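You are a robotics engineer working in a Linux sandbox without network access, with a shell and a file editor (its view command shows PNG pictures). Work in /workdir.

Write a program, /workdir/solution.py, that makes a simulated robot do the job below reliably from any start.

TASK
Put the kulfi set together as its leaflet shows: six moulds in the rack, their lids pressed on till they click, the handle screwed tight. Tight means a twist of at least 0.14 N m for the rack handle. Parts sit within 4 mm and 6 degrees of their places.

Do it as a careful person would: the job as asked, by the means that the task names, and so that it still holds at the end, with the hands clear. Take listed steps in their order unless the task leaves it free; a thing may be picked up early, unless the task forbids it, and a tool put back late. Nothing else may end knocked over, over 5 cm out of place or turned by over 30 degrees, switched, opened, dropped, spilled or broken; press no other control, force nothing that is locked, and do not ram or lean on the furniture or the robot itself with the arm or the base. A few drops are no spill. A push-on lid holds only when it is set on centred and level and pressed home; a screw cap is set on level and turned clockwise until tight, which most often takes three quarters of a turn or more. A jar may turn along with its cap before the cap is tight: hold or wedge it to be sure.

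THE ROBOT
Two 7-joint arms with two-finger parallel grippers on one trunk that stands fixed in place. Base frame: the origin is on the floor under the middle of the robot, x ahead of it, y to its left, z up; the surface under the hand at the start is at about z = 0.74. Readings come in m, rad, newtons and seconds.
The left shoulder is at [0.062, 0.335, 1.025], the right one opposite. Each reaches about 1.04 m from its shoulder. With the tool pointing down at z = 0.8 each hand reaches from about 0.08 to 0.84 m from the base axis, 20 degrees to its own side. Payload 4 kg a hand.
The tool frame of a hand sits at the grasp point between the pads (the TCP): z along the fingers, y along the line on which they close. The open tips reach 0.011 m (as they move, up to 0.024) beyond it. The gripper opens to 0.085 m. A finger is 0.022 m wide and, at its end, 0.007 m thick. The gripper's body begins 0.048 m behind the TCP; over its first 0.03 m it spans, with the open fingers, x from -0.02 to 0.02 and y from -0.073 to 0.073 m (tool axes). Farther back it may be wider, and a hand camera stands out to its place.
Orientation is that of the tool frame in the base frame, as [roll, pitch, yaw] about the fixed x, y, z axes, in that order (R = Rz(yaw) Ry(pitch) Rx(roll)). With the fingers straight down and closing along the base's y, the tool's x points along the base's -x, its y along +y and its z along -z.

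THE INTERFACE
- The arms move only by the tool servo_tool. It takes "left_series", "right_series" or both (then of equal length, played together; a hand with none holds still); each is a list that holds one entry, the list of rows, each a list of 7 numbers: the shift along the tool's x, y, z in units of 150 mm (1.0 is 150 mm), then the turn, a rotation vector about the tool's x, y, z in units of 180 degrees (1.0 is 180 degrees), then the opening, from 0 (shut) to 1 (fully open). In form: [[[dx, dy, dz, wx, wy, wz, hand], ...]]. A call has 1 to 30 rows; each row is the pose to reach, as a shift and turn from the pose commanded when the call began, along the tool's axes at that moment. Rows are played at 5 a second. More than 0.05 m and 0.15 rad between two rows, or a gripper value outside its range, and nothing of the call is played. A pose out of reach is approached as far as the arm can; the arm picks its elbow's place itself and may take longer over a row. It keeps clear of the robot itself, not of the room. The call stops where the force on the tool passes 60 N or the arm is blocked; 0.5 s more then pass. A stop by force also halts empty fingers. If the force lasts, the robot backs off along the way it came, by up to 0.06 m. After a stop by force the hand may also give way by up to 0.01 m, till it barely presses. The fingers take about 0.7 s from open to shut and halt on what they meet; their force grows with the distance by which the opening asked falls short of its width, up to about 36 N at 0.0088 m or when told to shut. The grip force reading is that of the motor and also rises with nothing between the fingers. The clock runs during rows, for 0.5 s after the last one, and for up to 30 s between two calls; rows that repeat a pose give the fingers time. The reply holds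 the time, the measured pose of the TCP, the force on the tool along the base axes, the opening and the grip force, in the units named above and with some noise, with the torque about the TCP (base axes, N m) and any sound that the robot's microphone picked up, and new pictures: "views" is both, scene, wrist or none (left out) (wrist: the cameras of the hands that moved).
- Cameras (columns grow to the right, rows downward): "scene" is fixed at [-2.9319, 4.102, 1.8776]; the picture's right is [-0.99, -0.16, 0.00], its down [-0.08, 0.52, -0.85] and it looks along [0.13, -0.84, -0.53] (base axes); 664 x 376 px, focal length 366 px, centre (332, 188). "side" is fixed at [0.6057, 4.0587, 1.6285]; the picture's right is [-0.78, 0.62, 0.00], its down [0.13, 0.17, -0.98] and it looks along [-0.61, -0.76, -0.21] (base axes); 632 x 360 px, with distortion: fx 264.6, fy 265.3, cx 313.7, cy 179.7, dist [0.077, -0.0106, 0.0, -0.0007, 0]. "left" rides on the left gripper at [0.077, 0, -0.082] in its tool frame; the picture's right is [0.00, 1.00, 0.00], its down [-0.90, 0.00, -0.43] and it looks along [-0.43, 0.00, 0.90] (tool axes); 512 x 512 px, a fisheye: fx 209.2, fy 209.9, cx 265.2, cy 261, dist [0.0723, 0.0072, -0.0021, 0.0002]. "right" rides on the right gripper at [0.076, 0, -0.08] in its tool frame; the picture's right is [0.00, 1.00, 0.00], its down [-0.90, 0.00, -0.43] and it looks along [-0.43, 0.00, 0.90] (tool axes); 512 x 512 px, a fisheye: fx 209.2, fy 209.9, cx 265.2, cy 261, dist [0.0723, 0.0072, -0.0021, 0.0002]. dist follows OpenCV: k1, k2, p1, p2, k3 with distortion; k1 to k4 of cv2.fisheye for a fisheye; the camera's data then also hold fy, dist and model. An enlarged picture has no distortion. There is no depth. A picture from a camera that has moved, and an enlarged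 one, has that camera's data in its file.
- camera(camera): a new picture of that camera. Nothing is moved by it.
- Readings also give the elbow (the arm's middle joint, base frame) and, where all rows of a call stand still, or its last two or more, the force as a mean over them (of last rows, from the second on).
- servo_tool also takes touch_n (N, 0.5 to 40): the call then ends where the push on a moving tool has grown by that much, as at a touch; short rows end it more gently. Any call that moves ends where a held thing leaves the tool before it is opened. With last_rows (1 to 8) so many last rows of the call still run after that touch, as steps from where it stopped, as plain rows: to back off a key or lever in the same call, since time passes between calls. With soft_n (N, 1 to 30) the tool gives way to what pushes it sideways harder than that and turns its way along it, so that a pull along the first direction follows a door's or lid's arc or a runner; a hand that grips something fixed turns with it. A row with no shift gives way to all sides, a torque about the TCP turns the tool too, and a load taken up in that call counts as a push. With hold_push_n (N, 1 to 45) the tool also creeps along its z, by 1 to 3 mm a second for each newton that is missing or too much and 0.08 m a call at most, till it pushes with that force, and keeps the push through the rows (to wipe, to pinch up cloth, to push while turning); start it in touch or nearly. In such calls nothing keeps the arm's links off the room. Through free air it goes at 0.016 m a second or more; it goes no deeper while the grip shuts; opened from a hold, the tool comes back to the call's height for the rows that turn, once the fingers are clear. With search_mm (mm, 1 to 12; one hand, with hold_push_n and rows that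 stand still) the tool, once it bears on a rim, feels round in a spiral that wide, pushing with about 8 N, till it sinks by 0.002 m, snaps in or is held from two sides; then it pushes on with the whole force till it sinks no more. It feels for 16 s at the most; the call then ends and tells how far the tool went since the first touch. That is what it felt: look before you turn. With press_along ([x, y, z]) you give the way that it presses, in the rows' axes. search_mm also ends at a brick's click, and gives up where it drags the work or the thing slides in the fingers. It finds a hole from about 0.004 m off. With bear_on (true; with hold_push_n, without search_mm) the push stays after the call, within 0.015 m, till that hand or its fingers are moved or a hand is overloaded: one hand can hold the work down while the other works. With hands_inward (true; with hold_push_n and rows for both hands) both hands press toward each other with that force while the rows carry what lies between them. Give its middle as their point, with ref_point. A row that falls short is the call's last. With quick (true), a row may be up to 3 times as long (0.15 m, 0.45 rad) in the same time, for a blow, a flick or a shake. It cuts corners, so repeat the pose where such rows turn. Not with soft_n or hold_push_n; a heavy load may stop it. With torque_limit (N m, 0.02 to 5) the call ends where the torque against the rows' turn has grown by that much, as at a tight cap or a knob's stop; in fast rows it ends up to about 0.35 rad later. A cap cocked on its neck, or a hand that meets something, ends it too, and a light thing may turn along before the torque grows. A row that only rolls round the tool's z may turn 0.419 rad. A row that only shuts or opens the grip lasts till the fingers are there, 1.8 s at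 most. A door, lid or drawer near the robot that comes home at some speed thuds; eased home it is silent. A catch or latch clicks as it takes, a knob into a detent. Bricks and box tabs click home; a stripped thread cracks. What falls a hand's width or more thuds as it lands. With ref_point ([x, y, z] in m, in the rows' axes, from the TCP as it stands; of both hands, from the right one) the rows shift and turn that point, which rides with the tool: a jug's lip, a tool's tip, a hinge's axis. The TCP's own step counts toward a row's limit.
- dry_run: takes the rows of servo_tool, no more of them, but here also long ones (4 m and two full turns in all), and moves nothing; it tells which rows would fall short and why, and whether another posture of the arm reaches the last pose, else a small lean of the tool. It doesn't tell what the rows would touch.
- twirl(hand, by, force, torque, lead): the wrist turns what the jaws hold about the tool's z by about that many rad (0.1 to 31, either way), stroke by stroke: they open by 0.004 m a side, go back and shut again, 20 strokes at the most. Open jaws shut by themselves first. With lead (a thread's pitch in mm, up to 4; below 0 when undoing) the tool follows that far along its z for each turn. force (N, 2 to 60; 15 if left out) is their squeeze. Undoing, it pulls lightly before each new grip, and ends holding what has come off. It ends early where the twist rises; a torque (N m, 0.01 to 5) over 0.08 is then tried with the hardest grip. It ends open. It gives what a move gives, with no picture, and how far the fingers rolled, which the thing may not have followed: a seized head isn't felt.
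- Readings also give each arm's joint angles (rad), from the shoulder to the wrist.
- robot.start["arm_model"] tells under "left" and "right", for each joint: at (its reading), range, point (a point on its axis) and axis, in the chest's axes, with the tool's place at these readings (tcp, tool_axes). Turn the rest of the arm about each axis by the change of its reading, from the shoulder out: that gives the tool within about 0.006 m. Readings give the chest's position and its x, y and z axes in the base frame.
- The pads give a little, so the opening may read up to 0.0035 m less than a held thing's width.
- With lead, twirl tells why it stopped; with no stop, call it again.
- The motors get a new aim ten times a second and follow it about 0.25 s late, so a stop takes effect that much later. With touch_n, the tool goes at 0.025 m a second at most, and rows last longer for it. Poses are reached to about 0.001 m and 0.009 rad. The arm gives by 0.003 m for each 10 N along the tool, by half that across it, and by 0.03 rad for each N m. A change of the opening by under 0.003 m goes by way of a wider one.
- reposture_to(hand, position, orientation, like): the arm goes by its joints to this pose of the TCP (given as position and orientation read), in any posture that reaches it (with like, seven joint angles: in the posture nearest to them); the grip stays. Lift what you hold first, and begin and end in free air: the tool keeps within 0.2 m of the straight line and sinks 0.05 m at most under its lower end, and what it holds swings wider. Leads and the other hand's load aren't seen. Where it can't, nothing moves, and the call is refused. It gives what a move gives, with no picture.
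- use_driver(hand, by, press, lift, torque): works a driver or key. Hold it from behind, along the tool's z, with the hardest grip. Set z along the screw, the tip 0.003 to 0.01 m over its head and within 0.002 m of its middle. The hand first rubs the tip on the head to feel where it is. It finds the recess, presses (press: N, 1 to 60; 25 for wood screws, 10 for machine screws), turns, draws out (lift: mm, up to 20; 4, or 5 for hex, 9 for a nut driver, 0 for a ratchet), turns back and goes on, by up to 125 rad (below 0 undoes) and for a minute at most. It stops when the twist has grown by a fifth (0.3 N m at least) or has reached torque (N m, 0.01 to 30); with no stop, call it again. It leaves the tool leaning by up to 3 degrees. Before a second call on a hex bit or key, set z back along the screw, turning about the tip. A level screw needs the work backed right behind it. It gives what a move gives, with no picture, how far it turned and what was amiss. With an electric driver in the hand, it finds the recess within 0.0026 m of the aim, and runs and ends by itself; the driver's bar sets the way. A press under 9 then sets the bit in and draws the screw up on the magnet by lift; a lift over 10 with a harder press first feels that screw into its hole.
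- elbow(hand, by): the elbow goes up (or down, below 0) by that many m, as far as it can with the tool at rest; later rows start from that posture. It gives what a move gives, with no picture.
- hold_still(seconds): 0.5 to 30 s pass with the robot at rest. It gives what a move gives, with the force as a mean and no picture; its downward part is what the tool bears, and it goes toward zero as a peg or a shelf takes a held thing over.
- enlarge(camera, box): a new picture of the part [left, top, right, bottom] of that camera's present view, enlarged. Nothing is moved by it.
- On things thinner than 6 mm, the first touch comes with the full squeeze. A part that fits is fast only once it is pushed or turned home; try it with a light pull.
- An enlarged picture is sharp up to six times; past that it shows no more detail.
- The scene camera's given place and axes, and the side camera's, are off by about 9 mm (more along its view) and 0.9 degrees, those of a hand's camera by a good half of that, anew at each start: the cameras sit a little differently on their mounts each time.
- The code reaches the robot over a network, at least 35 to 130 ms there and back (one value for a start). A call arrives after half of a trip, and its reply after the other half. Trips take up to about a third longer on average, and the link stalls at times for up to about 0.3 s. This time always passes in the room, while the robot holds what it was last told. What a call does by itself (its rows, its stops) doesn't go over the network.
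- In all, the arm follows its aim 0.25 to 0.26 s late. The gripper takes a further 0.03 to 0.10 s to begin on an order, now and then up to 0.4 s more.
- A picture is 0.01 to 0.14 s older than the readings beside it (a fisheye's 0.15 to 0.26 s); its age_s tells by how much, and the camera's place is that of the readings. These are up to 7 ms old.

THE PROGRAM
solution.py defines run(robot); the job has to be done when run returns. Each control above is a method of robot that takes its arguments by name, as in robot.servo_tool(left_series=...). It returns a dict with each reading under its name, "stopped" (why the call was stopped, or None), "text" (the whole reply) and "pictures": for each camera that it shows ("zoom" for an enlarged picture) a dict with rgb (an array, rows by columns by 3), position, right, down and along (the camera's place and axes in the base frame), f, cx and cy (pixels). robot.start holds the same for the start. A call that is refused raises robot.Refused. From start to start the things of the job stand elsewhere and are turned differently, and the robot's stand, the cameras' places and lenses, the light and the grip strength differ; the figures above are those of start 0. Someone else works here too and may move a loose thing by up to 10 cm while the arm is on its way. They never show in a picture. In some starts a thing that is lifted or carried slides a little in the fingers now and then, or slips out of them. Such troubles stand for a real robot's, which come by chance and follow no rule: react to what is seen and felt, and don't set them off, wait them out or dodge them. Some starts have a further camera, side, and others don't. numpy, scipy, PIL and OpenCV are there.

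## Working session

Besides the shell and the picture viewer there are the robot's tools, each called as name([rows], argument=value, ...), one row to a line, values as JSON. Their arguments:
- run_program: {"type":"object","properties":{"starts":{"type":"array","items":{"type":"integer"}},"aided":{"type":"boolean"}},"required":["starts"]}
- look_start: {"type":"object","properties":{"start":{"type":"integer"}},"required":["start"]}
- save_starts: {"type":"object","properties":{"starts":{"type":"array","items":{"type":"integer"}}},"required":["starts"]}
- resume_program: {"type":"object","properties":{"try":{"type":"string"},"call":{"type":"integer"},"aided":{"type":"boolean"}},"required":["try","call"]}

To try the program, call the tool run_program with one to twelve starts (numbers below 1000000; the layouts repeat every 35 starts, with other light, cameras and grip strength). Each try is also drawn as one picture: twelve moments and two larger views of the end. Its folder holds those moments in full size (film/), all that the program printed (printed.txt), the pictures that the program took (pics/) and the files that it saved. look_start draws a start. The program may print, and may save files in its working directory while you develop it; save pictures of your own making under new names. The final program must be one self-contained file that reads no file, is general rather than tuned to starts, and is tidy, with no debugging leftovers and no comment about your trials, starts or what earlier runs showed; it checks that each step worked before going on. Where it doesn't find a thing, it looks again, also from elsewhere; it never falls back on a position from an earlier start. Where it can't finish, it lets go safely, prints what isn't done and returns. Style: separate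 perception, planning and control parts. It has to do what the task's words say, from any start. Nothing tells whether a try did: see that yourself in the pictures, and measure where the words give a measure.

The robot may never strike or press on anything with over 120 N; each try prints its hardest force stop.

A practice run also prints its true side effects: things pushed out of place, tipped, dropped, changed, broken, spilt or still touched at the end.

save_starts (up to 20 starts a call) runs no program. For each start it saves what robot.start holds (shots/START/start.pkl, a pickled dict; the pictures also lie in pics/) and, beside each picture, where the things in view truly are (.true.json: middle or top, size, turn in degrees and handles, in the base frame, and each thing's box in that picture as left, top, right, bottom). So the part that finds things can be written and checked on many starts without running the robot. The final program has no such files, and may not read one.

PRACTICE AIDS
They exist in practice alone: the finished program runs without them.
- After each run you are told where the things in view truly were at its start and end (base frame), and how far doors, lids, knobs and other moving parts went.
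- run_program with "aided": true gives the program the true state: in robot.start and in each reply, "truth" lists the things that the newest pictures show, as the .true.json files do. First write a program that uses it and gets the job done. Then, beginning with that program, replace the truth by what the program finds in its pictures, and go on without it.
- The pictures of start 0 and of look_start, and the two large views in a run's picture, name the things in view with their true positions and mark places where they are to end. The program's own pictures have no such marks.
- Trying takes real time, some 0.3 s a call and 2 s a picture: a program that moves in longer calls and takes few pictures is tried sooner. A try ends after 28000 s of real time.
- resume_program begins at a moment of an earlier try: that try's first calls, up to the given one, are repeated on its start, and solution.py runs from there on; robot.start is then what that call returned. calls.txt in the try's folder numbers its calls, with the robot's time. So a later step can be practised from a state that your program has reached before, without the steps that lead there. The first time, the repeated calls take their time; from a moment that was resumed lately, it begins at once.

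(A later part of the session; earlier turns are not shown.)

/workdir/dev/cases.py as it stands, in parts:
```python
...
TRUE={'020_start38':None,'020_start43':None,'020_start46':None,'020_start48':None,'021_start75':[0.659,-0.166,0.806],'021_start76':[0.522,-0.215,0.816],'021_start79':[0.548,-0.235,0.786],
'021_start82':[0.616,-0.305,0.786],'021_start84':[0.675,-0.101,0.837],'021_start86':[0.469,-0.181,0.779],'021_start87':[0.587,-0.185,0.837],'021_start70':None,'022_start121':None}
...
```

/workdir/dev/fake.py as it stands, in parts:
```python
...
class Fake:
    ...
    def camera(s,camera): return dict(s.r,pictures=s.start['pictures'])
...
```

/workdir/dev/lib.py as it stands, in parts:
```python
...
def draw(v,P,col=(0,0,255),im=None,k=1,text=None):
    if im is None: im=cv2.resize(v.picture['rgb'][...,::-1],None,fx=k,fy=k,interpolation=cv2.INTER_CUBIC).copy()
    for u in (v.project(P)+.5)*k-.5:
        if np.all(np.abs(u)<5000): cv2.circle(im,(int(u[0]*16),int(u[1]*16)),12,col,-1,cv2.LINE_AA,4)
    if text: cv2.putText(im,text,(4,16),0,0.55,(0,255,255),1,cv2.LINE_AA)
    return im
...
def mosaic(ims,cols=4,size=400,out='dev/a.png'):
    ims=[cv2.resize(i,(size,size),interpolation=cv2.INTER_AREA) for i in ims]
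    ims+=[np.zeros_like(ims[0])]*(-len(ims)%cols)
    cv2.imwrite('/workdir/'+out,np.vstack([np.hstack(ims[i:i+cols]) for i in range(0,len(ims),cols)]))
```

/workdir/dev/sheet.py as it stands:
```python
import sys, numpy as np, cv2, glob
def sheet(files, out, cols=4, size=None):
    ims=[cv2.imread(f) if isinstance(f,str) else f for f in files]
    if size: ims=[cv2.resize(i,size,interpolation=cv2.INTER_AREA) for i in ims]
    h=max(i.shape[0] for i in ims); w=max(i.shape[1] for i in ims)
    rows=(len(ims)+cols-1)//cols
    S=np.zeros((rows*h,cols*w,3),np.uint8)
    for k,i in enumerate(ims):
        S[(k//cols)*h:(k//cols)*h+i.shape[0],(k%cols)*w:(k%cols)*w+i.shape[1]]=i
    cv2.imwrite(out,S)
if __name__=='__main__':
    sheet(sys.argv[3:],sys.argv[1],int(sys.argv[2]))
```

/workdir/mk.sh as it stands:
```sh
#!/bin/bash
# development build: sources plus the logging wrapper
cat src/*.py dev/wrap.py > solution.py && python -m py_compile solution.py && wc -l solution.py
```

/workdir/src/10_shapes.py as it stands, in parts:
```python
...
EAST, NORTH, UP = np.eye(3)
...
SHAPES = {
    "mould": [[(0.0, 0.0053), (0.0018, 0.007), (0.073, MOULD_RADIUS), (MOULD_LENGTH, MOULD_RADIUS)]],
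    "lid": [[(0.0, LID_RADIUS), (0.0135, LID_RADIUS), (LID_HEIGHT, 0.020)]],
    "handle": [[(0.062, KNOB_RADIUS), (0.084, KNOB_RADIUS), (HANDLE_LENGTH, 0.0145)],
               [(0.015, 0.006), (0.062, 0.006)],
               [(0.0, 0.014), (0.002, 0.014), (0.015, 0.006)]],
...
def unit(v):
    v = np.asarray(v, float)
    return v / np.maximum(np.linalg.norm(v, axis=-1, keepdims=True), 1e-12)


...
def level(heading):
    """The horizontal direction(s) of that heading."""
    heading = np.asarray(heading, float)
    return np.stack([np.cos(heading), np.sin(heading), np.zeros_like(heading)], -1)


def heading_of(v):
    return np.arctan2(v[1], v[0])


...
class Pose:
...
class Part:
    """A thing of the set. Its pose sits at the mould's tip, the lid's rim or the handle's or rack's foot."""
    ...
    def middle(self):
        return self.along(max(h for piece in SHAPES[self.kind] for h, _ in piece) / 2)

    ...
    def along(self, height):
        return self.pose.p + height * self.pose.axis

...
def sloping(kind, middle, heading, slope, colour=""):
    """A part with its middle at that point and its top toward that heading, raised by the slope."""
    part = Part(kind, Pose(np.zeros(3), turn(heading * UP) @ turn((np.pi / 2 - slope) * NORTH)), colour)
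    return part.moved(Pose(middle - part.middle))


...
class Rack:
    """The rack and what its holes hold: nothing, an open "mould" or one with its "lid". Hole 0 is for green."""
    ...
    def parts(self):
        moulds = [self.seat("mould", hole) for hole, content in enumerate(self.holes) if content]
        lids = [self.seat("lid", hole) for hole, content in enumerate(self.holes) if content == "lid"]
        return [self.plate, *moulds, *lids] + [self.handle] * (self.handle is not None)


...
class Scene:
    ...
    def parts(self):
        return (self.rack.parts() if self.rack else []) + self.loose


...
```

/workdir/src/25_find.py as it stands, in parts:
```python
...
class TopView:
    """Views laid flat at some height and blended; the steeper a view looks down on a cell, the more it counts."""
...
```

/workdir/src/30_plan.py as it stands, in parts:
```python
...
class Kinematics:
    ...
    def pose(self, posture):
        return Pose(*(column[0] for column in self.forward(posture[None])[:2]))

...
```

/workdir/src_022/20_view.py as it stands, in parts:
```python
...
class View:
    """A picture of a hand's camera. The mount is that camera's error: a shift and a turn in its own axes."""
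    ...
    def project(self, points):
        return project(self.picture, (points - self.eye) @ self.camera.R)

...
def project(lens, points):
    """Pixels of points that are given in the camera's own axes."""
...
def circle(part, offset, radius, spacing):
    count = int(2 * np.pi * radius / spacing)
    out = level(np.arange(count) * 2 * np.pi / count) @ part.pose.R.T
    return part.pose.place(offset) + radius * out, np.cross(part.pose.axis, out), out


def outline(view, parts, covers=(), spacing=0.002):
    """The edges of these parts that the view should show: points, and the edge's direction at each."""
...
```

run_program(starts=[140,141,143,144,146,147,149,150,152,153], aided=true)

```text
start 140: the program ran to its end; ended at 378 s after 169 calls; force stops 0; side effects: none; picture: runs/023_start140/film.png
truly, at the start (base frame, m): kulfi rack middle [0.646, -0.131, 0.773], turned -94.0 degrees; kulfi mould middle [0.506, 0.003, 0.752], turned 157.0 degrees; kulfi mould middle [0.57, -0.325, 0.752], turned -33.0 degrees; kulfi mould middle [0.602, 0.036, 0.752], turned 166.0 degrees; kulfi mould middle [0.664, -0.322, 0.752], turned -19.0 degrees; kulfi mould middle [0.683, 0.101, 0.752], turned 140.0 degrees; kulfi mould middle [0.74, -0.349, 0.752], turned -9.0 degrees; green mould lid middle [0.497, -0.087, 0.747], turned 172.0 degrees; yellow mould lid middle [0.458, -0.293, 0.747], turned 173.0 degrees; pink mould lid middle [0.443, 0.127, 0.747], turned 158.0 degrees; green mould lid middle [0.827, -0.231, 0.747], turned 144.0 degrees; yellow mould lid middle [0.655, 0.206, 0.747], turned -35.0 degrees; pink mould lid middle [0.868, -0.394, 0.747], turned 40.0 degrees; rack handle middle [0.867, -0.078, 0.783], turned 154.0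 degrees
truly, at the end (base frame, m): kulfi rack middle [0.646, -0.131, 0.773], turned -94.0 degrees; kulfi mould middle [0.694, -0.162, 0.787], turned 70.0 degrees; kulfi mould middle [0.519, 0.086, 0.752], turned 11.0 degrees; kulfi mould middle [0.649, -0.073, 0.787], turned -63.0 degrees; kulfi mould middle [0.664, -0.322, 0.752], turned -19.0 degrees; kulfi mould middle [0.696, -0.105, 0.787], turned -77.0 degrees; kulfi mould middle [0.74, -0.349, 0.752], turned -9.0 degrees; green mould lid middle [0.432, -0.062, 0.747], turned -178.0 degrees; yellow mould lid middle [0.458, -0.293, 0.747], turned 173.0 degrees; pink mould lid middle [0.443, 0.127, 0.747], turned 158.0 degrees; yellow mould lid middle [0.655, 0.206, 0.747], turned -35.0 degrees; pink mould lid middle [0.868, -0.394, 0.747], turned 40.0 degrees; rack handle middle [0.867, -0.078, 0.783], turned 154.0 degrees; crown cover middle [0.765, 0.255, 0.747], turned -90.0 degrees
CHAOS mishap the right fingers shut to 0.000 m, which doesn't fit the green lid
cases 1

start 141: the program ran to its end; ended at 360 s after 164 calls; force stops 0; side effects: kulfi mould is still touched; picture: runs/023_start141/film.png
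truly, at the start (base frame, m): kulfi rack middle [0.574, -0.186, 0.773], turned -80.0 degrees; kulfi mould middle [0.519, -0.016, 0.752], turned 162.0 degrees; kulfi mould middle [0.51, -0.384, 0.752], turned -42.0 degrees; kulfi mould middle [0.726, -0.134, 0.752], turned 134.0 degrees; kulfi mould middle [0.604, -0.368, 0.752], turned -24.0 degrees; kulfi mould middle [0.607, -0.021, 0.752], turned 118.0 degrees; kulfi mould middle [0.732, -0.382, 0.752], turned -9.0 degrees; green mould lid middle [0.394, 0.056, 0.747], turned -120.0 degrees; yellow mould lid middle [0.643, -0.477, 0.747], turned 154.0 degrees; pink mould lid middle [0.533, 0.099, 0.747], turned -96.0 degrees; green mould lid middle [0.36, -0.459, 0.747], turned -118.0 degrees; yellow mould lid middle [0.696, 0.091, 0.747], turned 13.0 degrees; pink mould lid middle [0.751, -0.256, 0.747], turned -89.0 degrees; rack handle middle [0.657, 0.184, 0.783], turned 71.0 degrees; pan support middle [0.595, 0.33, 0.766], turned -90.0 degrees; crown cover middle [0.715, 0.205, 0.747], turned -90.0 degrees
truly, at the end (base frame, m): kulfi rack middle [0.574, -0.186, 0.773], turned -80.0 degrees; kulfi mould middle [0.619, -0.147, 0.787], turned -79.0 degrees; kulfi mould middle [0.51, -0.384, 0.752], turned -42.0 degrees; kulfi mould middle [0.716, -0.101, 0.872], turned 134.0 degrees; kulfi mould middle [0.564, -0.128, 0.787], turned -50.0 degrees; kulfi mould middle [0.63, -0.205, 0.787], turned -79.0 degrees; kulfi mould middle [0.52, -0.165, 0.787], turned -35.0 degrees; green mould lid middle [0.394, 0.056, 0.747], turned -120.0 degrees; yellow mould lid middle [0.643, -0.477, 0.747], turned 154.0 degrees; pink mould lid middle [0.533, 0.099, 0.747], turned -96.0 degrees; green mould lid middle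 [0.36, -0.459, 0.747], turned -118.0 degrees; yellow mould lid middle [0.696, 0.091, 0.747], turned 13.0 degrees; pink mould lid middle [0.751, -0.256, 0.747], turned -89.0 degrees; rack handle middle [0.657, 0.184, 0.783], turned 71.0 degrees; kulfi leaflet middle [0.917, -0.21, 0.873], turned -89.0 degrees; crown cover middle [0.715, 0.205, 0.747], turned -90.0 degrees
CHAOS mishap the left arm can't get where it is needed
cases 0

start 143: the program ran to its end; ended at 559 s after 277 calls; force stops 0; side effects: none; picture: runs/023_start143/film.png
truly, at the start (base frame, m): kulfi rack middle [0.618, -0.113, 0.773], turned -92.0 degrees; kulfi mould middle [0.424, -0.071, 0.752], turned 140.0 degrees; kulfi mould middle [0.524, -0.283, 0.752], turned -31.0 degrees; kulfi mould middle [0.551, 0.066, 0.752], turned 140.0 degrees; kulfi mould middle [0.618, -0.303, 0.752], turned -14.0 degrees; kulfi mould middle [0.708, 0.054, 0.752], turned 146.0 degrees; kulfi mould middle [0.696, -0.273, 0.752], turned -27.0 degrees; green mould lid middle [0.803, 0.072, 0.747], turned 7.0 degrees; yellow mould lid middle [0.436, -0.326, 0.747], turned -86.0 degrees; pink mould lid middle [0.698, 0.173, 0.747], turned 103.0 degrees; green mould lid middle [0.748, -0.407, 0.747], turned 63.0 degrees; yellow mould lid middle [0.803, 0.181, 0.747], turned -27.0 degrees; pink mould lid middle [0.764, -0.281, 0.747], turned -24.0 degrees; rack handle middle [0.784, -0.085, 0.783], turned 53.0 degrees; gas stove middle [0.646, 0.66, 0.786], turned -90.0 degrees; pan support middle [0.595, 0.38, 0.766], turned -90.0 degrees
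truly, at the end (base frame, m): kulfi rack middle [0.618, -0.113, 0.773], turned -92.0 degrees; kulfi mould middle [0.669, -0.087, 0.787], turned -50.0 degrees; kulfi mould middle [0.622, -0.055, 0.787], turned -48.0 degrees; kulfi mould middle [0.667, -0.144, 0.787], turned 13.0 degrees; kulfi mould middle [0.568, -0.138, 0.787], turned -32.0 degrees; kulfi mould middle [0.616, -0.17, 0.787], turned 12.0 degrees; kulfi mould middle [0.558, -0.06, 0.837], turned -21.0 degrees; green mould lid middle [0.803, 0.072, 0.747], turned 7.0 degrees; yellow mould lid middle [0.436, -0.326, 0.747], turned -86.0 degrees; pink mould lid middle [0.698, 0.173, 0.747], turned 103.0 degrees; green mould lid middle [0.625, -0.125, 0.804], turned 34.0 degrees; yellow mould lid middle [0.803, 0.181, 0.747], turned -27.0 degrees; pink mould lid middle [0.764, -0.281, 0.747], turned -24.0 degrees; rack handle middle [0.695, 0.003, 0.755], turned -28.0 degrees; kulfi leaflet middle [0.951, -0.15, 0.873], turned -90.0 degrees; crown cover middle [0.715, 0.255, 0.747], turned -90.0 degrees
CHAOS mishap the handle slipped out of the right hand
cases 2

start 144: the program ran to its end; ended at 357 s after 167 calls; force stops 0; side effects: none; picture: runs/023_start144/film.png
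truly, at the start (base frame, m): kulfi rack middle [0.625, -0.129, 0.773], turned -173.0 degrees; kulfi mould middle [0.446, 0.039, 0.752], turned -162.0 degrees; kulfi mould middle [0.446, -0.26, 0.752], turned -66.0 degrees; kulfi mould middle [0.595, 0.058, 0.752], turned 169.0 degrees; kulfi mould middle [0.564, -0.298, 0.752], turned -37.0 degrees; kulfi mould middle [0.768, 0.005, 0.752], turned 145.0 degrees; kulfi mould middle [0.69, -0.307, 0.752], turned -5.0 degrees; green mould lid middle [0.474, -0.135, 0.747], turned 70.0 degrees; yellow mould lid middle [0.824, -0.397, 0.747], turned -88.0 degrees; pink mould lid middle [0.648, 0.177, 0.747], turned 12.0 degrees; green mould lid middle [0.759, -0.205, 0.747], turned -89.0 degrees; yellow mould lid middle [0.663, 0.03, 0.747], turned -89.0 degrees; pink mould lid middle [0.408, -0.382, 0.747], turned -38.0 degrees; rack handle middle [0.809, -0.139, 0.783], turned 26.0 degrees
truly, at the end (base frame, m): kulfi rack middle [0.625, -0.129, 0.773], turned -173.0 degrees; kulfi mould middle [0.648, -0.076, 0.787], turned -86.0 degrees; kulfi mould middle [0.446, -0.26, 0.752], turned -66.0 degrees; kulfi mould middle [0.683, -0.121, 0.787], turned -68.0 degrees; kulfi mould middle [0.59, -0.083, 0.787], turned -54.0 degrees; kulfi mould middle [0.768, 0.005, 0.752], turned 145.0 degrees; kulfi mould middle [0.48, -0.187, 0.752], turned -95.0 degrees; green mould lid middle [0.474, -0.135, 0.747], turned 70.0 degrees; yellow mould lid middle [0.824, -0.397, 0.747], turned -88.0 degrees; pink mould lid middle [0.648, 0.177, 0.747], turned 12.0 degrees; yellow mould lid middle [0.663, 0.03, 0.747], turned -89.0 degrees; pink mould lid middle [0.408, -0.382, 0.747], turned -38.0 degrees; pan support middle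 [0.595, 0.38, 0.766], turned -90.0 degrees
CHAOS mishap the right hand met something on its way
cases 1

start 146: the program ran to its end; ended at 408 s after 185 calls; force stops 0; side effects: kulfi mould is still touched; picture: runs/023_start146/film.png
truly, at the start (base frame, m): kulfi rack middle [0.499, -0.182, 0.773], turned -91.0 degrees; kulfi mould middle [0.434, -0.022, 0.752], turned -166.0 degrees; kulfi mould middle [0.474, -0.36, 0.752], turned -23.0 degrees; kulfi mould middle [0.537, 0.011, 0.752], turned 152.0 degrees; kulfi mould middle [0.573, -0.386, 0.752], turned 4.0 degrees; kulfi mould middle [0.615, 0.007, 0.752], turned 135.0 degrees; kulfi mould middle [0.663, -0.359, 0.752], turned -22.0 degrees; green mould lid middle [0.445, 0.201, 0.747], turned 26.0 degrees; yellow mould lid middle [0.786, -0.456, 0.747], turned 159.0 degrees; pink mould lid middle [0.767, 0.007, 0.747], turned -129.0 degrees; green mould lid middle [0.41, -0.517, 0.747], turned -23.0 degrees; pink mould lid middle [0.676, -0.244, 0.747], turned -39.0 degrees; rack handle middle [0.768, -0.384, 0.783], turned -61.0 degrees; pan support middle [0.595, 0.33, 0.766], turned -90.0 degrees; crown cover middle [0.715, 0.205, 0.747], turned -90.0 degrees
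truly, at the end (base frame, m): kulfi rack middle [0.499, -0.182, 0.773], turned -91.0 degrees; kulfi mould middle [0.501, -0.125, 0.787], turned -90.0 degrees; kulfi mould middle [0.55, -0.153, 0.787], turned -90.0 degrees; kulfi mould middle [0.573, -0.386, 0.752], turned 4.0 degrees; kulfi mould middle [0.55, -0.211, 0.787], turned -90.0 degrees; kulfi mould middle [0.679, -0.374, 0.87], turned -24.0 degrees; green mould lid middle [0.445, 0.201, 0.747], turned 26.0 degrees; yellow mould lid middle [0.786, -0.456, 0.747], turned 159.0 degrees; pink mould lid middle [0.767, 0.007, 0.747], turned -129.0 degrees; green mould lid middle [0.41, -0.517, 0.747], turned -23.0 degrees; pink mould lid middle [0.676, -0.244, 0.747], turned -39.0 degrees; rack handle middle [0.768, -0.384, 0.783], turned -61.0 degrees; kulfi leaflet middle [0.964, -0.174, 0.873], turned -92.0 degrees; pan support middle [0.595, 0.33, 0.766], turned -90.0 degrees
CHAOS mishap the right arm can't get where it is needed
cases 0

start 147: the program ran to its end; ended at 574 s after 285 calls; force stops 0; side effects: none; picture: runs/023_start147/film.png
truly, at the start (base frame, m): kulfi rack middle [0.65, -0.143, 0.773], turned -89.0 degrees; kulfi mould middle [0.518, 0.047, 0.752], turned -174.0 degrees; kulfi mould middle [0.516, -0.238, 0.752], turned -26.0 degrees; kulfi mould middle [0.611, 0.087, 0.752], turned 142.0 degrees; kulfi mould middle [0.582, -0.316, 0.752], turned -18.0 degrees; kulfi mould middle [0.779, 0.041, 0.752], turned 132.0 degrees; kulfi mould middle [0.787, -0.212, 0.752], turned -37.0 degrees; green mould lid middle [0.527, 0.139, 0.747], turned 113.0 degrees; yellow mould lid middle [0.771, -0.319, 0.747], turned -23.0 degrees; pink mould lid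 middle [0.755, 0.169, 0.747], turned -164.0 degrees; green mould lid middle [0.354, -0.14, 0.747], turned -133.0 degrees; yellow mould lid middle [0.479, -0.104, 0.747], turned -68.0 degrees; pink mould lid middle [0.767, -0.401, 0.747], turned 126.0 degrees; rack handle middle [0.436, -0.18, 0.783], turned -59.0 degrees; crown cover middle [0.715, 0.255, 0.747], turned -90.0 degrees; pan support middle [0.595, 0.38, 0.766], turned -90.0 degrees
truly, at the end (base frame, m): kulfi rack middle [0.65, -0.143, 0.773], turned -89.0 degrees; kulfi mould middle [0.652, -0.202, 0.787], turned 2.0 degrees; kulfi mould middle [0.702, -0.171, 0.787], turned 60.0 degrees; kulfi mould middle [0.7, -0.113, 0.787], turned -74.0 degrees; kulfi mould middle [0.602, -0.173, 0.787], turned -30.0 degrees; kulfi mould middle [0.6, -0.111, 0.787], turned 28.0 degrees; kulfi mould middle [0.648, -0.084, 0.787], turned -50.0 degrees; green mould lid middle [0.635, -0.117, 0.801], turned -2.0 degrees; yellow mould lid middle [0.771, -0.319, 0.747], turned -23.0 degrees; pink mould lid middle [0.755, 0.169, 0.747], turned -164.0 degrees; green mould lid middle [0.354, -0.14, 0.747], turned -133.0 degrees; yellow mould lid middle [0.479, -0.104, 0.747], turned -68.0 degrees; pink mould lid middle [0.767, -0.401, 0.747], turned 126.0 degrees; rack handle middle [0.653, -0.125, 0.817], turned -65.0 degrees; pan support middle [0.595, 0.38, 0.766], turned -90.0 degrees; kulfi leaflet middle [0.945, -0.222, 0.873], turned -91.0 degrees
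cases 3

start 149: the program ran to its end; ended at 523 s after 260 calls; force stops 0; side effects: none; picture: runs/023_start149/film.png
truly, at the start (base frame, m): kulfi rack middle [0.567, -0.182, 0.773], turned 74.0 degrees; kulfi mould middle [0.489, -0.006, 0.752], turned 134.0 degrees; kulfi mould middle [0.506, -0.386, 0.752], turned -37.0 degrees; kulfi mould middle [0.615, -0.01, 0.752], turned 174.0 degrees; kulfi mould middle [0.618, -0.351, 0.752], turned -33.0 degrees; kulfi mould middle [0.706, -0.004, 0.752], turned 168.0 degrees; kulfi mould middle [0.729, -0.34, 0.752], turned -32.0 degrees; green mould lid middle [0.729, -0.131, 0.747], turned 29.0 degrees; yellow mould lid middle [0.733, -0.21, 0.747], turned 22.0 degrees; pink mould lid middle [0.478, 0.142, 0.747], turned 164.0 degrees; green mould lid middle [0.416, -0.355, 0.747], turned -49.0 degrees; yellow mould lid middle [0.692, 0.11, 0.747], turned -106.0 degrees; pink mould lid middle [0.737, -0.473, 0.747], turned -119.0 degrees; rack handle middle [0.802, -0.382, 0.783], turned -70.0 degrees; pan support middle [0.595, 0.33, 0.766], turned -90.0 degrees; crown cover middle [0.715, 0.205, 0.747], turned -90.0 degrees
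truly, at the end (base frame, m): kulfi rack middle [0.567, -0.182, 0.773], turned 74.0 degrees; kulfi mould middle [0.624, -0.168, 0.787], turned -77.0 degrees; kulfi mould middle [0.506, -0.386, 0.752], turned -37.0 degrees; kulfi mould middle [0.607, -0.224, 0.787], turned 59.0 degrees; kulfi mould middle [0.385, -0.092, 0.752], turned 179.0 degrees; kulfi mould middle [0.582, -0.126, 0.787], turned -75.0 degrees; kulfi mould middle [0.43, -0.144, 0.752], turned -42.0 degrees; green mould lid middle [0.555, -0.211, 0.801], turned -151.0 degrees; yellow mould lid middle [0.733, -0.21, 0.747], turned 22.0 degrees; pink mould lid middle [0.478, 0.142, 0.747], turned 164.0 degrees; green mould lid middle [0.416, -0.355, 0.747], turned -49.0 degrees; yellow mould lid middle [0.692, 0.11, 0.747], turned -106.0 degrees; pink mould lid middle [0.737, -0.473, 0.747], turned -119.0 degrees; rack handle middle [0.554, -0.213, 0.843], turned -59.0 degrees; pan support middle [0.595, 0.33, 0.766], turned -90.0 degrees
cases 4

start 150: the program crashed; ended at 112 s after 49 calls; force stops 0; side effects: none; picture: runs/023_start150/film.png
truly, at the start (base frame, m): kulfi rack middle [0.719, -0.122, 0.773], turned -79.0 degrees; kulfi mould middle [0.638, 0.072, 0.752], turned 157.0 degrees; kulfi mould middle [0.519, -0.252, 0.752], turned -38.0 degrees; kulfi mould middle [0.701, 0.043, 0.752], turned 161.0 degrees; kulfi mould middle [0.649, -0.296, 0.752], turned -29.0 degrees; kulfi mould middle [0.799, 0.079, 0.752], turned 144.0 degrees; kulfi mould middle [0.741, -0.296, 0.752], turned 9.0 degrees; green mould lid middle [0.542, 0.041, 0.747], turned -60.0 degrees; yellow mould lid middle [0.893, -0.411, 0.747], turned -68.0 degrees; pink mould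 lid middle [0.641, 0.185, 0.747], turned 129.0 degrees; green mould lid middle [0.507, -0.049, 0.747], turned -132.0 degrees; yellow mould lid middle [0.534, 0.145, 0.747], turned 34.0 degrees; pink mould lid middle [0.564, -0.427, 0.747], turned 14.0 degrees; rack handle middle [0.858, -0.164, 0.783], turned -19.0 degrees
truly, at the end (base frame, m): kulfi rack middle [0.643, -0.086, 0.773], turned -79.0 degrees; kulfi mould middle [0.638, 0.072, 0.752], turned 157.0 degrees; kulfi mould middle [0.519, -0.252, 0.752], turned -38.0 degrees; kulfi mould middle [0.701, 0.043, 0.752], turned 161.0 degrees; kulfi mould middle [0.649, -0.296, 0.752], turned -29.0 degrees; kulfi mould middle [0.799, 0.079, 0.752], turned 144.0 degrees; kulfi mould middle [0.741, -0.296, 0.752], turned 9.0 degrees; green mould lid middle [0.542, 0.041, 0.747], turned -60.0 degrees; yellow mould lid middle [0.893, -0.411, 0.747], turned -68.0 degrees; pink mould lid middle [0.641, 0.185, 0.747], turned 129.0 degrees; green mould lid middle [0.507, -0.049, 0.747], turned -132.0 degrees; yellow mould lid middle [0.534, 0.145, 0.747], turned 34.0 degrees; pink mould lid middle [0.564, -0.427, 0.747], turned 14.0 degrees; rack handle middle [0.858, -0.164, 0.783], turned -19.0 degrees
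Traceback (most recent call last):
  File "solution.py", line 2019, in run
    _collect(robot)
    ~~~~~~~~^^^^^^^
  File "solution.py", line 1992, in _collect
    job.calibrate(); job.survey()
    ~~~~~~~~~~~~~^^
  File "solution.py", line 1584, in calibrate
    raise Mishap(f"the {arm.hand} camera's views of the rack don't agree")
<run_path>.Mishap: the left camera's views of the rack don't agree

start 152: the program ran to its end; ended at 564 s after 280 calls; force stops 0; side effects: kulfi mould is still touched; picture: runs/023_start152/film.png
truly, at the start (base frame, m): kulfi rack middle [0.621, -0.242, 0.773], turned -97.0 degrees; kulfi mould middle [0.513, -0.051, 0.752], turned 161.0 degrees; kulfi mould middle [0.496, -0.43, 0.752], turned -71.0 degrees; kulfi mould middle [0.622, -0.025, 0.752], turned 153.0 degrees; kulfi mould middle [0.61, -0.412, 0.752], turned -32.0 degrees; kulfi mould middle [0.797, -0.163, 0.752], turned 122.0 degrees; kulfi mould middle [0.715, -0.411, 0.752], turned -28.0 degrees; green mould lid middle [0.351, 0.115, 0.747], turned 158.0 degrees; yellow mould lid middle [0.821, -0.402, 0.747], turned 92.0 degrees; pink mould lid middle [0.375, -0.15, 0.747], turned -5.0 degrees; green mould lid middle [0.552, -0.538, 0.747], turned -85.0 degrees; yellow mould lid middle [0.705, 0.082, 0.747], turned 27.0 degrees; pink mould lid middle [0.763, -0.513, 0.747], turned -16.0 degrees; rack handle middle [0.486, -0.197, 0.783], turned -149.0 degrees
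truly, at the end (base frame, m): kulfi rack middle [0.621, -0.242, 0.773], turned -97.0 degrees; kulfi mould middle [0.674, -0.22, 0.787], turned 115.0 degrees; kulfi mould middle [0.668, -0.277, 0.787], turned 53.0 degrees; kulfi mould middle [0.629, -0.185, 0.787], turned -67.0 degrees; kulfi mould middle [0.576, -0.208, 0.787], turned -54.0 degrees; kulfi mould middle [0.785, -0.179, 0.867], turned 119.0 degrees; kulfi mould middle [0.615, -0.297, 0.794], turned 42.0 degrees; green mould lid middle [0.668, -0.253, 0.838], turned -29.0 degrees; yellow mould lid middle [0.821, -0.402, 0.747], turned 92.0 degrees; pink mould lid middle [0.375, -0.15, 0.747], turned -5.0 degrees; green mould lid middle [0.552, -0.538, 0.747], turned -85.0 degrees; yellow mould lid middle [0.705, 0.082, 0.747], turned 27.0 degrees; pink mould lid middle [0.763, -0.513, 0.747], turned -16.0 degrees; rack handle middle [0.6, -0.239, 0.809], turned 133.0 degrees; kulfi leaflet middle [0.971, -0.215, 0.873], turned -92.0 degrees; crown cover middle [0.715, 0.155, 0.747], turned -90.0 degrees
CHAOS mishap the right arm can't get where it is needed
cases 3

start 153: the program ran to its end; ended at 365 s after 170 calls; force stops 0; side effects: none; picture: runs/023_start153/film.png
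truly, at the start (base frame, m): kulfi rack middle [0.618, -0.213, 0.773], turned -94.0 degrees; kulfi mould middle [0.576, -0.053, 0.752], turned 136.0 degrees; kulfi mould middle [0.562, -0.404, 0.752], turned -52.0 degrees; kulfi mould middle [0.659, -0.03, 0.752], turned 167.0 degrees; kulfi mould middle [0.655, -0.376, 0.752], turned -7.0 degrees; kulfi mould middle [0.739, -0.049, 0.752], turned 139.0 degrees; kulfi mould middle [0.729, -0.415, 0.752], turned -24.0 degrees; green mould lid middle [0.652, 0.08, 0.747], turned 131.0 degrees; yellow mould lid middle [0.435, -0.258, 0.747], turned -136.0 degrees; pink mould lid middle [0.445, -0.133, 0.747], turned 115.0 degrees; green mould lid middle [0.58, -0.522, 0.747], turned 92.0 degrees; yellow mould lid middle [0.48, -0.047, 0.747], turned -30.0 degrees; rack handle middle [0.799, -0.186, 0.783], turned 101.0 degrees
truly, at the end (base frame, m): kulfi rack middle [0.618, -0.213, 0.773], turned -94.0 degrees; kulfi mould middle [0.566, -0.238, 0.787], turned -7.0 degrees; kulfi mould middle [0.67, -0.188, 0.787], turned -50.0 degrees; kulfi mould middle [0.659, -0.03, 0.752], turned 167.0 degrees; kulfi mould middle [0.621, -0.155, 0.787], turned -49.0 degrees; kulfi mould middle [0.739, -0.049, 0.752], turned 139.0 degrees; kulfi mould middle [0.667, -0.244, 0.787], turned 71.0 degrees; green mould lid middle [0.671, 0.158, 0.747], turned 132.0 degrees; yellow mould lid middle [0.435, -0.258, 0.747], turned -136.0 degrees; pink mould lid middle [0.445, -0.133, 0.747], turned 115.0 degrees; yellow mould lid middle [0.48, -0.047, 0.747], turned -30.0 degrees; pink mould lid middle [0.783, -0.248, 0.747], turned -163.0 degrees; rack handle middle [0.799, -0.186, 0.783], turned 101.0 degrees; crown cover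 middle [0.765, 0.155, 0.747], turned -90.0 degrees; pan support middle [0.645, 0.28, 0.766], turned -90.0 degrees; brass crown middle [0.805, 0.225, 0.757], turned -90.0 degrees
CHAOS mishap the right fingers shut to 0.000 m, which doesn't fit the green lid
cases 1
```

```bash
cd /workdir && ./mk.sh && cat > dev/drops.py <<'EOF'
from lib import *
def drops():
    for f in sorted(glob.glob('/workdir/runs/02[3-9]_*/drops.pkl')):
        for k,(V,r,name,truth,loose) in enumerate(pickle.load(open(f,'rb'))):
            yield f.split('/')[-2][9:]+'.%d'%k,[View(t[0],t[1],Pose(t[2],t[3]),t[4],t[5]) for t in V],Rack(Part('rack',Pose(r[0],r[1])),r[2],r[3]),name,truth,[Part(a,Pose(b,c),d) for a,b,c,d in loose]
def strays(truth,rack):
    T=truth if isinstance(truth,list) else truth['things']
    return [(t['name'],np.array(t['centre'])) for t in T if 'centre' in t and any(w in t['name'] for w in('mould','handle')) and np.linalg.norm(np.array(t['centre'])[:2]-rack.plate.pose.p[:2])<0.135
            and not any(np.linalg.norm(p.middle-t['centre'])<0.003 for p in rack.parts())]
if __name__=='__main__':
    ims=[]
    for d,V,rack,name,truth,loose in drops():
        print(d,name,rack.holes,V[1].image.shape,[(n,(c-rack.plate.pose.p).round(3).tolist()) for n,c in strays(truth,rack)], [int(np.degrees(np.arccos(unit(v.eye-rack.plate.along(.054))[2]))) for v in V])
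        if d in('143.1','147.2','149.2','152.2'): ims+=[draw(v,np.zeros((0,3)),text=d) for v in V]
    mosaic(ims,cols=5,size=330)
EOF
python dev/drops.py
```

```text
2028 solution.py
140.0 mould ('mould', '', '', '', 'mould', 'mould') (512, 512, 3) [] [1, 1, 15, 16, 13]
143.0 mould ('mould', '', 'mould', 'mould', 'mould', 'mould') (512, 512, 3) [('kulfi mould', [-0.061, 0.053, 0.097])] [1, 1, 14, 15, 15]
143.1 green lid ('mould', '', 'mould', 'mould', 'mould', 'mould') (512, 512, 3) [('kulfi mould', [-0.06, 0.053, 0.097]), ('green mould lid', [0.007, -0.012, 0.064])] [1, 1, 15, 15, 21]
144.0 mould ('mould', 'mould', '', '', '', 'mould') (512, 512, 3) [] [1, 1, 16, 16, 20]
147.0 mould ('mould', '', 'mould', 'mould', 'mould', 'mould') (512, 512, 3) [('kulfi mould', [-0.05, 0.025, 0.054])] [1, 1, 28, 20, 33]
147.1 green lid ('mould', '', 'mould', 'mould', 'mould', 'mould') (512, 512, 3) [('kulfi mould', [-0.05, 0.025, 0.054]), ('green mould lid', [-0.002, 0.018, 0.068])] [0, 0, 15, 15, 20]
147.2 handle ('mould', '', 'mould', 'mould', 'mould', 'mould') (512, 512, 3) [('kulfi mould', [-0.05, 0.032, 0.047]), ('green mould lid', [-0.015, 0.026, 0.061]), ('rack handle', [0.003, 0.018, 0.077])] [0, 0, 15, 15, 20]
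149.0 mould ('mould', '', '', '', 'mould', 'mould') (512, 512, 3) [] [1, 1, 16, 16, 10]
149.1 green lid ('mould', '', '', '', 'mould', 'mould') (512, 512, 3) [('green mould lid', [-0.012, -0.029, 0.061])] [1, 1, 16, 16, 20]
149.2 handle ('mould', '', '', '', 'mould', 'mould') (512, 512, 3) [('green mould lid', [-0.012, -0.029, 0.061]), ('rack handle', [-0.013, -0.031, 0.103])] [1, 1, 16, 16, 19]
149.3 mould ('mould', '', '', '', 'mould', 'mould') (512, 512, 3) [('green mould lid', [-0.012, -0.029, 0.061]), ('rack handle', [-0.013, -0.031, 0.103])] [1, 1, 20, 16, 20]
152.0 mould ('mould', 'mould', '', '', 'mould', 'mould') (512, 512, 3) [('kulfi mould', [-0.006, -0.055, 0.054])] [0, 0, 20, 15, 15]
152.1 green lid ('mould', 'mould', '', '', 'mould', 'mould') (512, 512, 3) [('kulfi mould', [-0.006, -0.055, 0.054]), ('green mould lid', [0.047, -0.011, 0.098])] [0, 0, 15, 15, 20]
152.2 handle ('mould', 'mould', '', '', 'mould', 'mould') (512, 512, 3) [('kulfi mould', [-0.006, -0.055, 0.054]), ('green mould lid', [0.047, -0.011, 0.098]), ('rack handle', [-0.021, 0.003, 0.069])] [0, 0, 15, 15, 20]
153.0 mould ('mould', '', 'mould', '', 'mould', 'mould') (512, 512, 3) [] [2, 2, 16, 16, 20]
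```

View /workdir/dev/a.png

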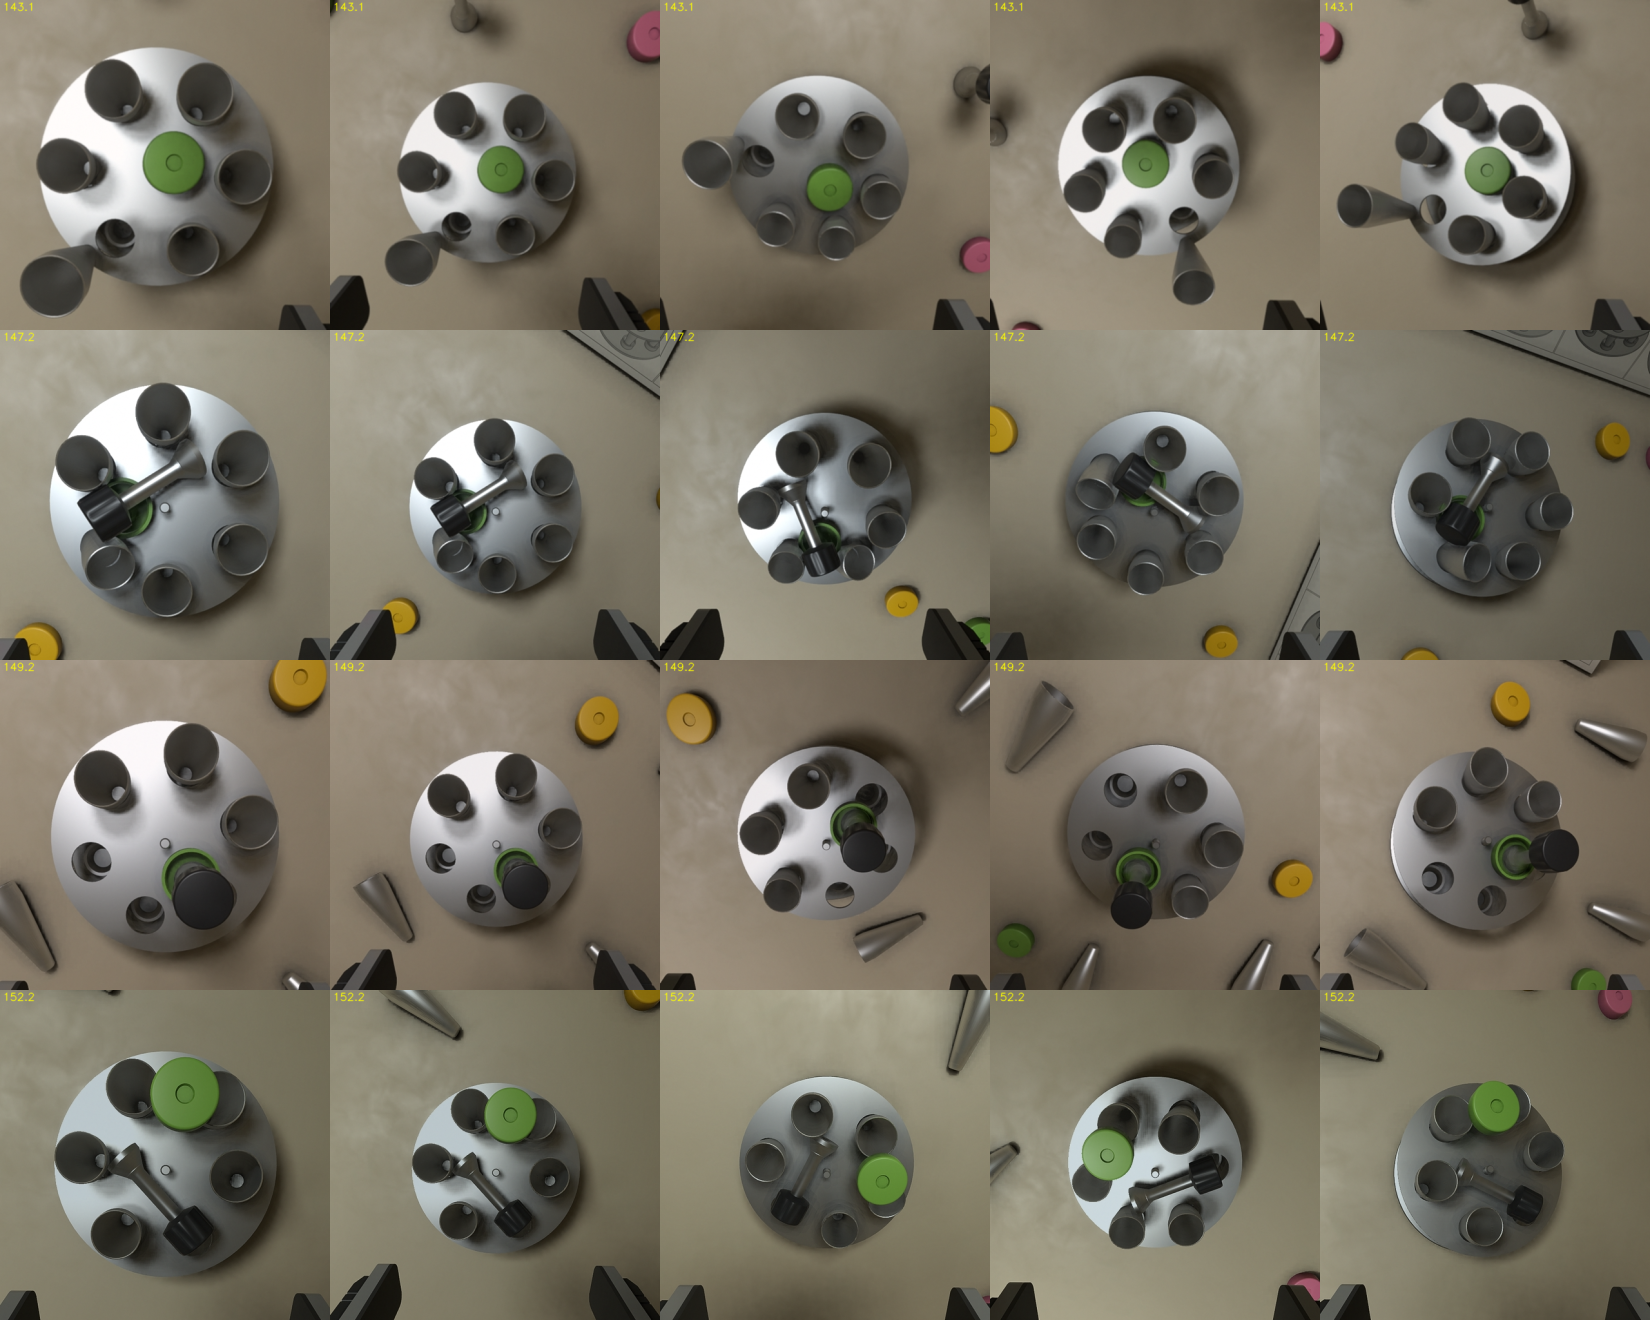

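```bash
cd /workdir && cat > dev/fall.py <<'EOF'
from drops import *
from cases import case,TRUE

def stray_edges(view, known):
    """The edges of a close view that the known parts don't account for, as in TopView.edges."""
    logs = np.log(view.image + 8)
    right, down = (cv2.Sobel(logs, -1, *order) / 8 for order in ((1, 0), (0, 1)))
    doubled = np.dstack([(down ** 2 - right ** 2).sum(2), -2 * (right * down).sum(2)])
    edges = doubled / ((right ** 2 + down ** 2).sum(2, keepdims=True) + C0 ** 2)
    thin = cv2.Canny((right * 1e4).astype(np.int16), (down * 1e4).astype(np.int16), 50, 50, L2gradient=True) > 0
    edges *= thin[..., None]
    for pixel in view.project(outline(view, known, spacing=0.001)[0]):
        cv2.circle(edges, np.rint(pixel).astype(int).tolist(), RAD, 0, -1)
    return edges

@lru_cache
def sketch(kind):
    rows = []
    for piece in SHAPES[kind]:
        heights, radii = np.transpose(piece)
        for height, side in product(np.arange(heights[0] + 0.005, heights[-1], 0.01), (-1, 1)):
            rows.append([side * np.interp(height, heights, radii), 0, height, 0, 0, 1, 0])
        for (height, radius), facing in ((piece[0], -1), (piece[-1], 1)):
            for x, y, _ in level(np.arange(0.3, 6.3, 0.01 / radius)) if radius > 0.01 else []:
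                rows.append([radius * x, radius * y, height, -y, x, 0, facing])
    rows = np.array(rows, np.float32)
    rows[:, 2] -= Part(kind, Pose(np.zeros(3))).middle[2]
    return rows[:, :3], rows[:, 3:6], rows[:, 6]

def rate(view, edges, kind, middles, axes):
    local, ahead, facing = sketch(kind)
    middles, axes = ((middles - view.eye) @ view.camera.R).astype(np.float32), (axes @ view.camera.R).astype(np.float32)
    cosine = -(unit(middles) * axes).sum(1, keepdims=True).astype(np.float32)
    across = unit(np.cross(middles, axes)).astype(np.float32)
    basis = np.stack([across, np.cross(across, axes), axes], 0).transpose(2,1,0)   # xyz, N, 3
    x, y, z = middles.T[..., None] + basis @ local.T
    dx, dy, dz = basis @ ahead.T
    x, y = x / z, y / z
    dx, dy = dx - dz * x, dy - dz * y
    f = view.picture['f']
    out = np.zeros(x.shape, np.float32)
    for k in range(0, len(x), 30000):
        s = np.s_[k:k + 30000]
        e = cv2.remap(edges, x[s] * f + (view.picture['cx'] - .5), y[s] * f + (view.picture['cy'] - .5), cv2.INTER_NEAREST)
        out[s] = e[..., 0] * (dx[s] ** 2 - dy[s] ** 2) + e[..., 1] * 2 * dx[s] * dy[s]
    length = np.sqrt(dx ** 2 + dy ** 2) + 1e-6
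    weights = (facing == 0) | (facing * cosine > 0) | (local[:, 1] > 0)
    return (out / length * weights).sum(1), (length * weights).sum(1)

C0, RAD = 0.03, 3
def search(views, known, rack, kind, seed=0, N=150000, verbose=None):
    random = np.random.default_rng(seed)
    E = [stray_edges(v, known) for v in views]
    middles = rack.plate.pose.p + random.uniform([-0.12, -0.12, 0.03], [0.12, 0.12, 0.13], (N, 3))
    axes = unit(random.normal(size=(N, 3)))
    for blur, keep in ((0.005, 3000), (0.004, 2000), (0.003, 1000), (0.002, 500), (0.0015, 300), (0.001, 200)):
        votes, lengths = 0, 0
        for v, e in zip(views, E):
            s = blur * v.picture['f'] / np.linalg.norm(v.eye - rack.plate.pose.p - .07 * UP)
            b = cv2.GaussianBlur(e, (0, 0), s) * np.float32(2.5 * s)
            b /= np.maximum(1, np.linalg.norm(b, axis=2, keepdims=True))
            a, l = rate(v, b, kind, middles, axes); votes = votes + a; lengths = lengths + l
        score = votes / (lengths + 4 * len(views))
        order = np.argsort(-score)
        cells = np.column_stack([middles / (3 * blur), axes / (100 * blur)]).astype(int)[order]
        order = order[np.sort(np.unique(cells, axis=0, return_index=True)[1])][:keep]
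        best = middles[order], axes[order], score[order]
        if verbose is not None: print('    ', blur, [round(float(min(np.flatnonzero(np.linalg.norm(best[0] - c, axis=1) < 2 * blur + .003), default=-1))) for c in verbose], end='')
        spread = np.r_[0, np.ones(29)][:, None, None] * blur
        middles = (best[0] + spread * random.normal(size=(30, len(order), 3)) * [.7, .7, 1.5]).reshape(-1, 3)
        axes = unit(best[1] + 30 * spread * random.normal(size=(30, len(order), 3))).reshape(-1, 3)
    out = []
    for m, a, s in zip(*best):
        if all(np.linalg.norm(m - p.middle) > 0.01 or a @ p.pose.axis < 0.9 for p, _ in out):
            out.append((sloping(kind, m, heading_of(a), np.arcsin(a[2])), s))
    return out[:5]

def allcases():
    for d,V,rack,name,truth,loose in drops():
        for kind in ('mould','lid','handle'):
            T=[c for n,c in strays(truth,rack) if n.endswith(kind)]
            if T or kind in name: yield d,V[1:],rack,kind,T,loose
if __name__=='__main__':
    for d,V,rack,kind,T,loose in allcases():
        t=time.time()
        R=search(V,rack.parts()+loose,rack,kind,verbose=T if len(sys.argv)>1 else None)
        print(d,kind,len(T),[(round(float(s),2),int(1000*min([np.linalg.norm(p.middle-c) for c in T],default=-.001))) for p,s in R],'%.0fs'%(time.time()-t),flush=True)
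EOF
python dev/fall.py
```

```text
140.0 mould 0 [(0.26, -1), (0.25, -1), (0.25, -1), (0.25, -1), (0.24, -1)] 5s
143.0 mould 1 [(0.5, 2), (0.4, 11), (0.36, 9), (0.35, 22), (0.35, 11)] 5s
143.1 mould 1 [(0.52, 2), (0.44, 7), (0.38, 9), (0.36, 17), (0.35, 29)] 5s
143.1 lid 1 [(0.73, 0), (0.65, 3), (0.63, 1), (0.63, 2)] 6s
144.0 mould 0 [(0.41, -1), (0.4, -1), (0.37, -1), (0.37, -1), (0.36, -1)] 5s
147.0 mould 1 [(0.5, 3), (0.42, 7), (0.39, 16), (0.38, 8), (0.38, 9)] 5s
147.1 mould 1 [(0.57, 4), (0.52, 50), (0.51, 54), (0.5, 59), (0.49, 6)] 4s
147.1 lid 1 [(0.68, 0), (0.65, 1), (0.63, 14), (0.63, 9), (0.63, 4)] 5s
147.2 mould 1 [(0.44, 14), (0.42, 8), (0.39, 61), (0.39, 32), (0.39, 25)] 5s
147.2 lid 1 [(0.42, 40), (0.42, 43), (0.41, 48), (0.4, 18), (0.39, 47)] 5s
147.2 handle 1 [(0.49, 1), (0.37, 71), (0.37, 8), (0.36, 59), (0.36, 73)] 7s
149.0 mould 0 [(0.66, -1), (0.56, -1), (0.52, -1)] 5s
149.1 lid 1 [(0.75, 1), (0.74, 1), (0.73, 0), (0.7, 2), (0.7, 4)] 4s
149.2 lid 1 [(0.59, 1), (0.57, 3), (0.53, 9)] 5s
149.2 handle 1 [(0.49, 4), (0.4, 76), (0.4, 66), (0.39, 20), (0.38, 19)] 7s
149.3 mould 0 [(0.58, -1), (0.51, -1), (0.47, -1), (0.46, -1), (0.44, -1)] 5s
149.3 lid 1 [(0.57, 0), (0.57, 2)] 5s
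149.3 handle 1 [(0.5, 3), (0.37, 157), (0.36, 3), (0.36, 19), (0.34, 157)] 8s
152.0 mould 1 [(0.55, 6), (0.52, 4), (0.5, 10), (0.48, 13), (0.47, 10)] 4s
152.1 mould 1 [(0.5, 7), (0.49, 6), (0.46, 7), (0.45, 13), (0.42, 14)] 4s
152.1 lid 1 [(0.61, 2), (0.53, 1), (0.51, 2), (0.49, 1), (0.46, 3)] 4s
152.2 mould 1 [(0.51, 3), (0.46, 11), (0.45, 12), (0.45, 8), (0.44, 12)] 5s
152.2 lid 1 [(0.61, 2), (0.58, 1), (0.53, 3), (0.49, 3), (0.48, 0)] 4s
152.2 handle 1 [(0.45, 1), (0.39, 12), (0.38, 61), (0.35, 56)] 7s
153.0 mould 0 [(0.26, -1), (0.26, -1), (0.26, -1), (0.25, -1), (0.24, -1)] 4s
```

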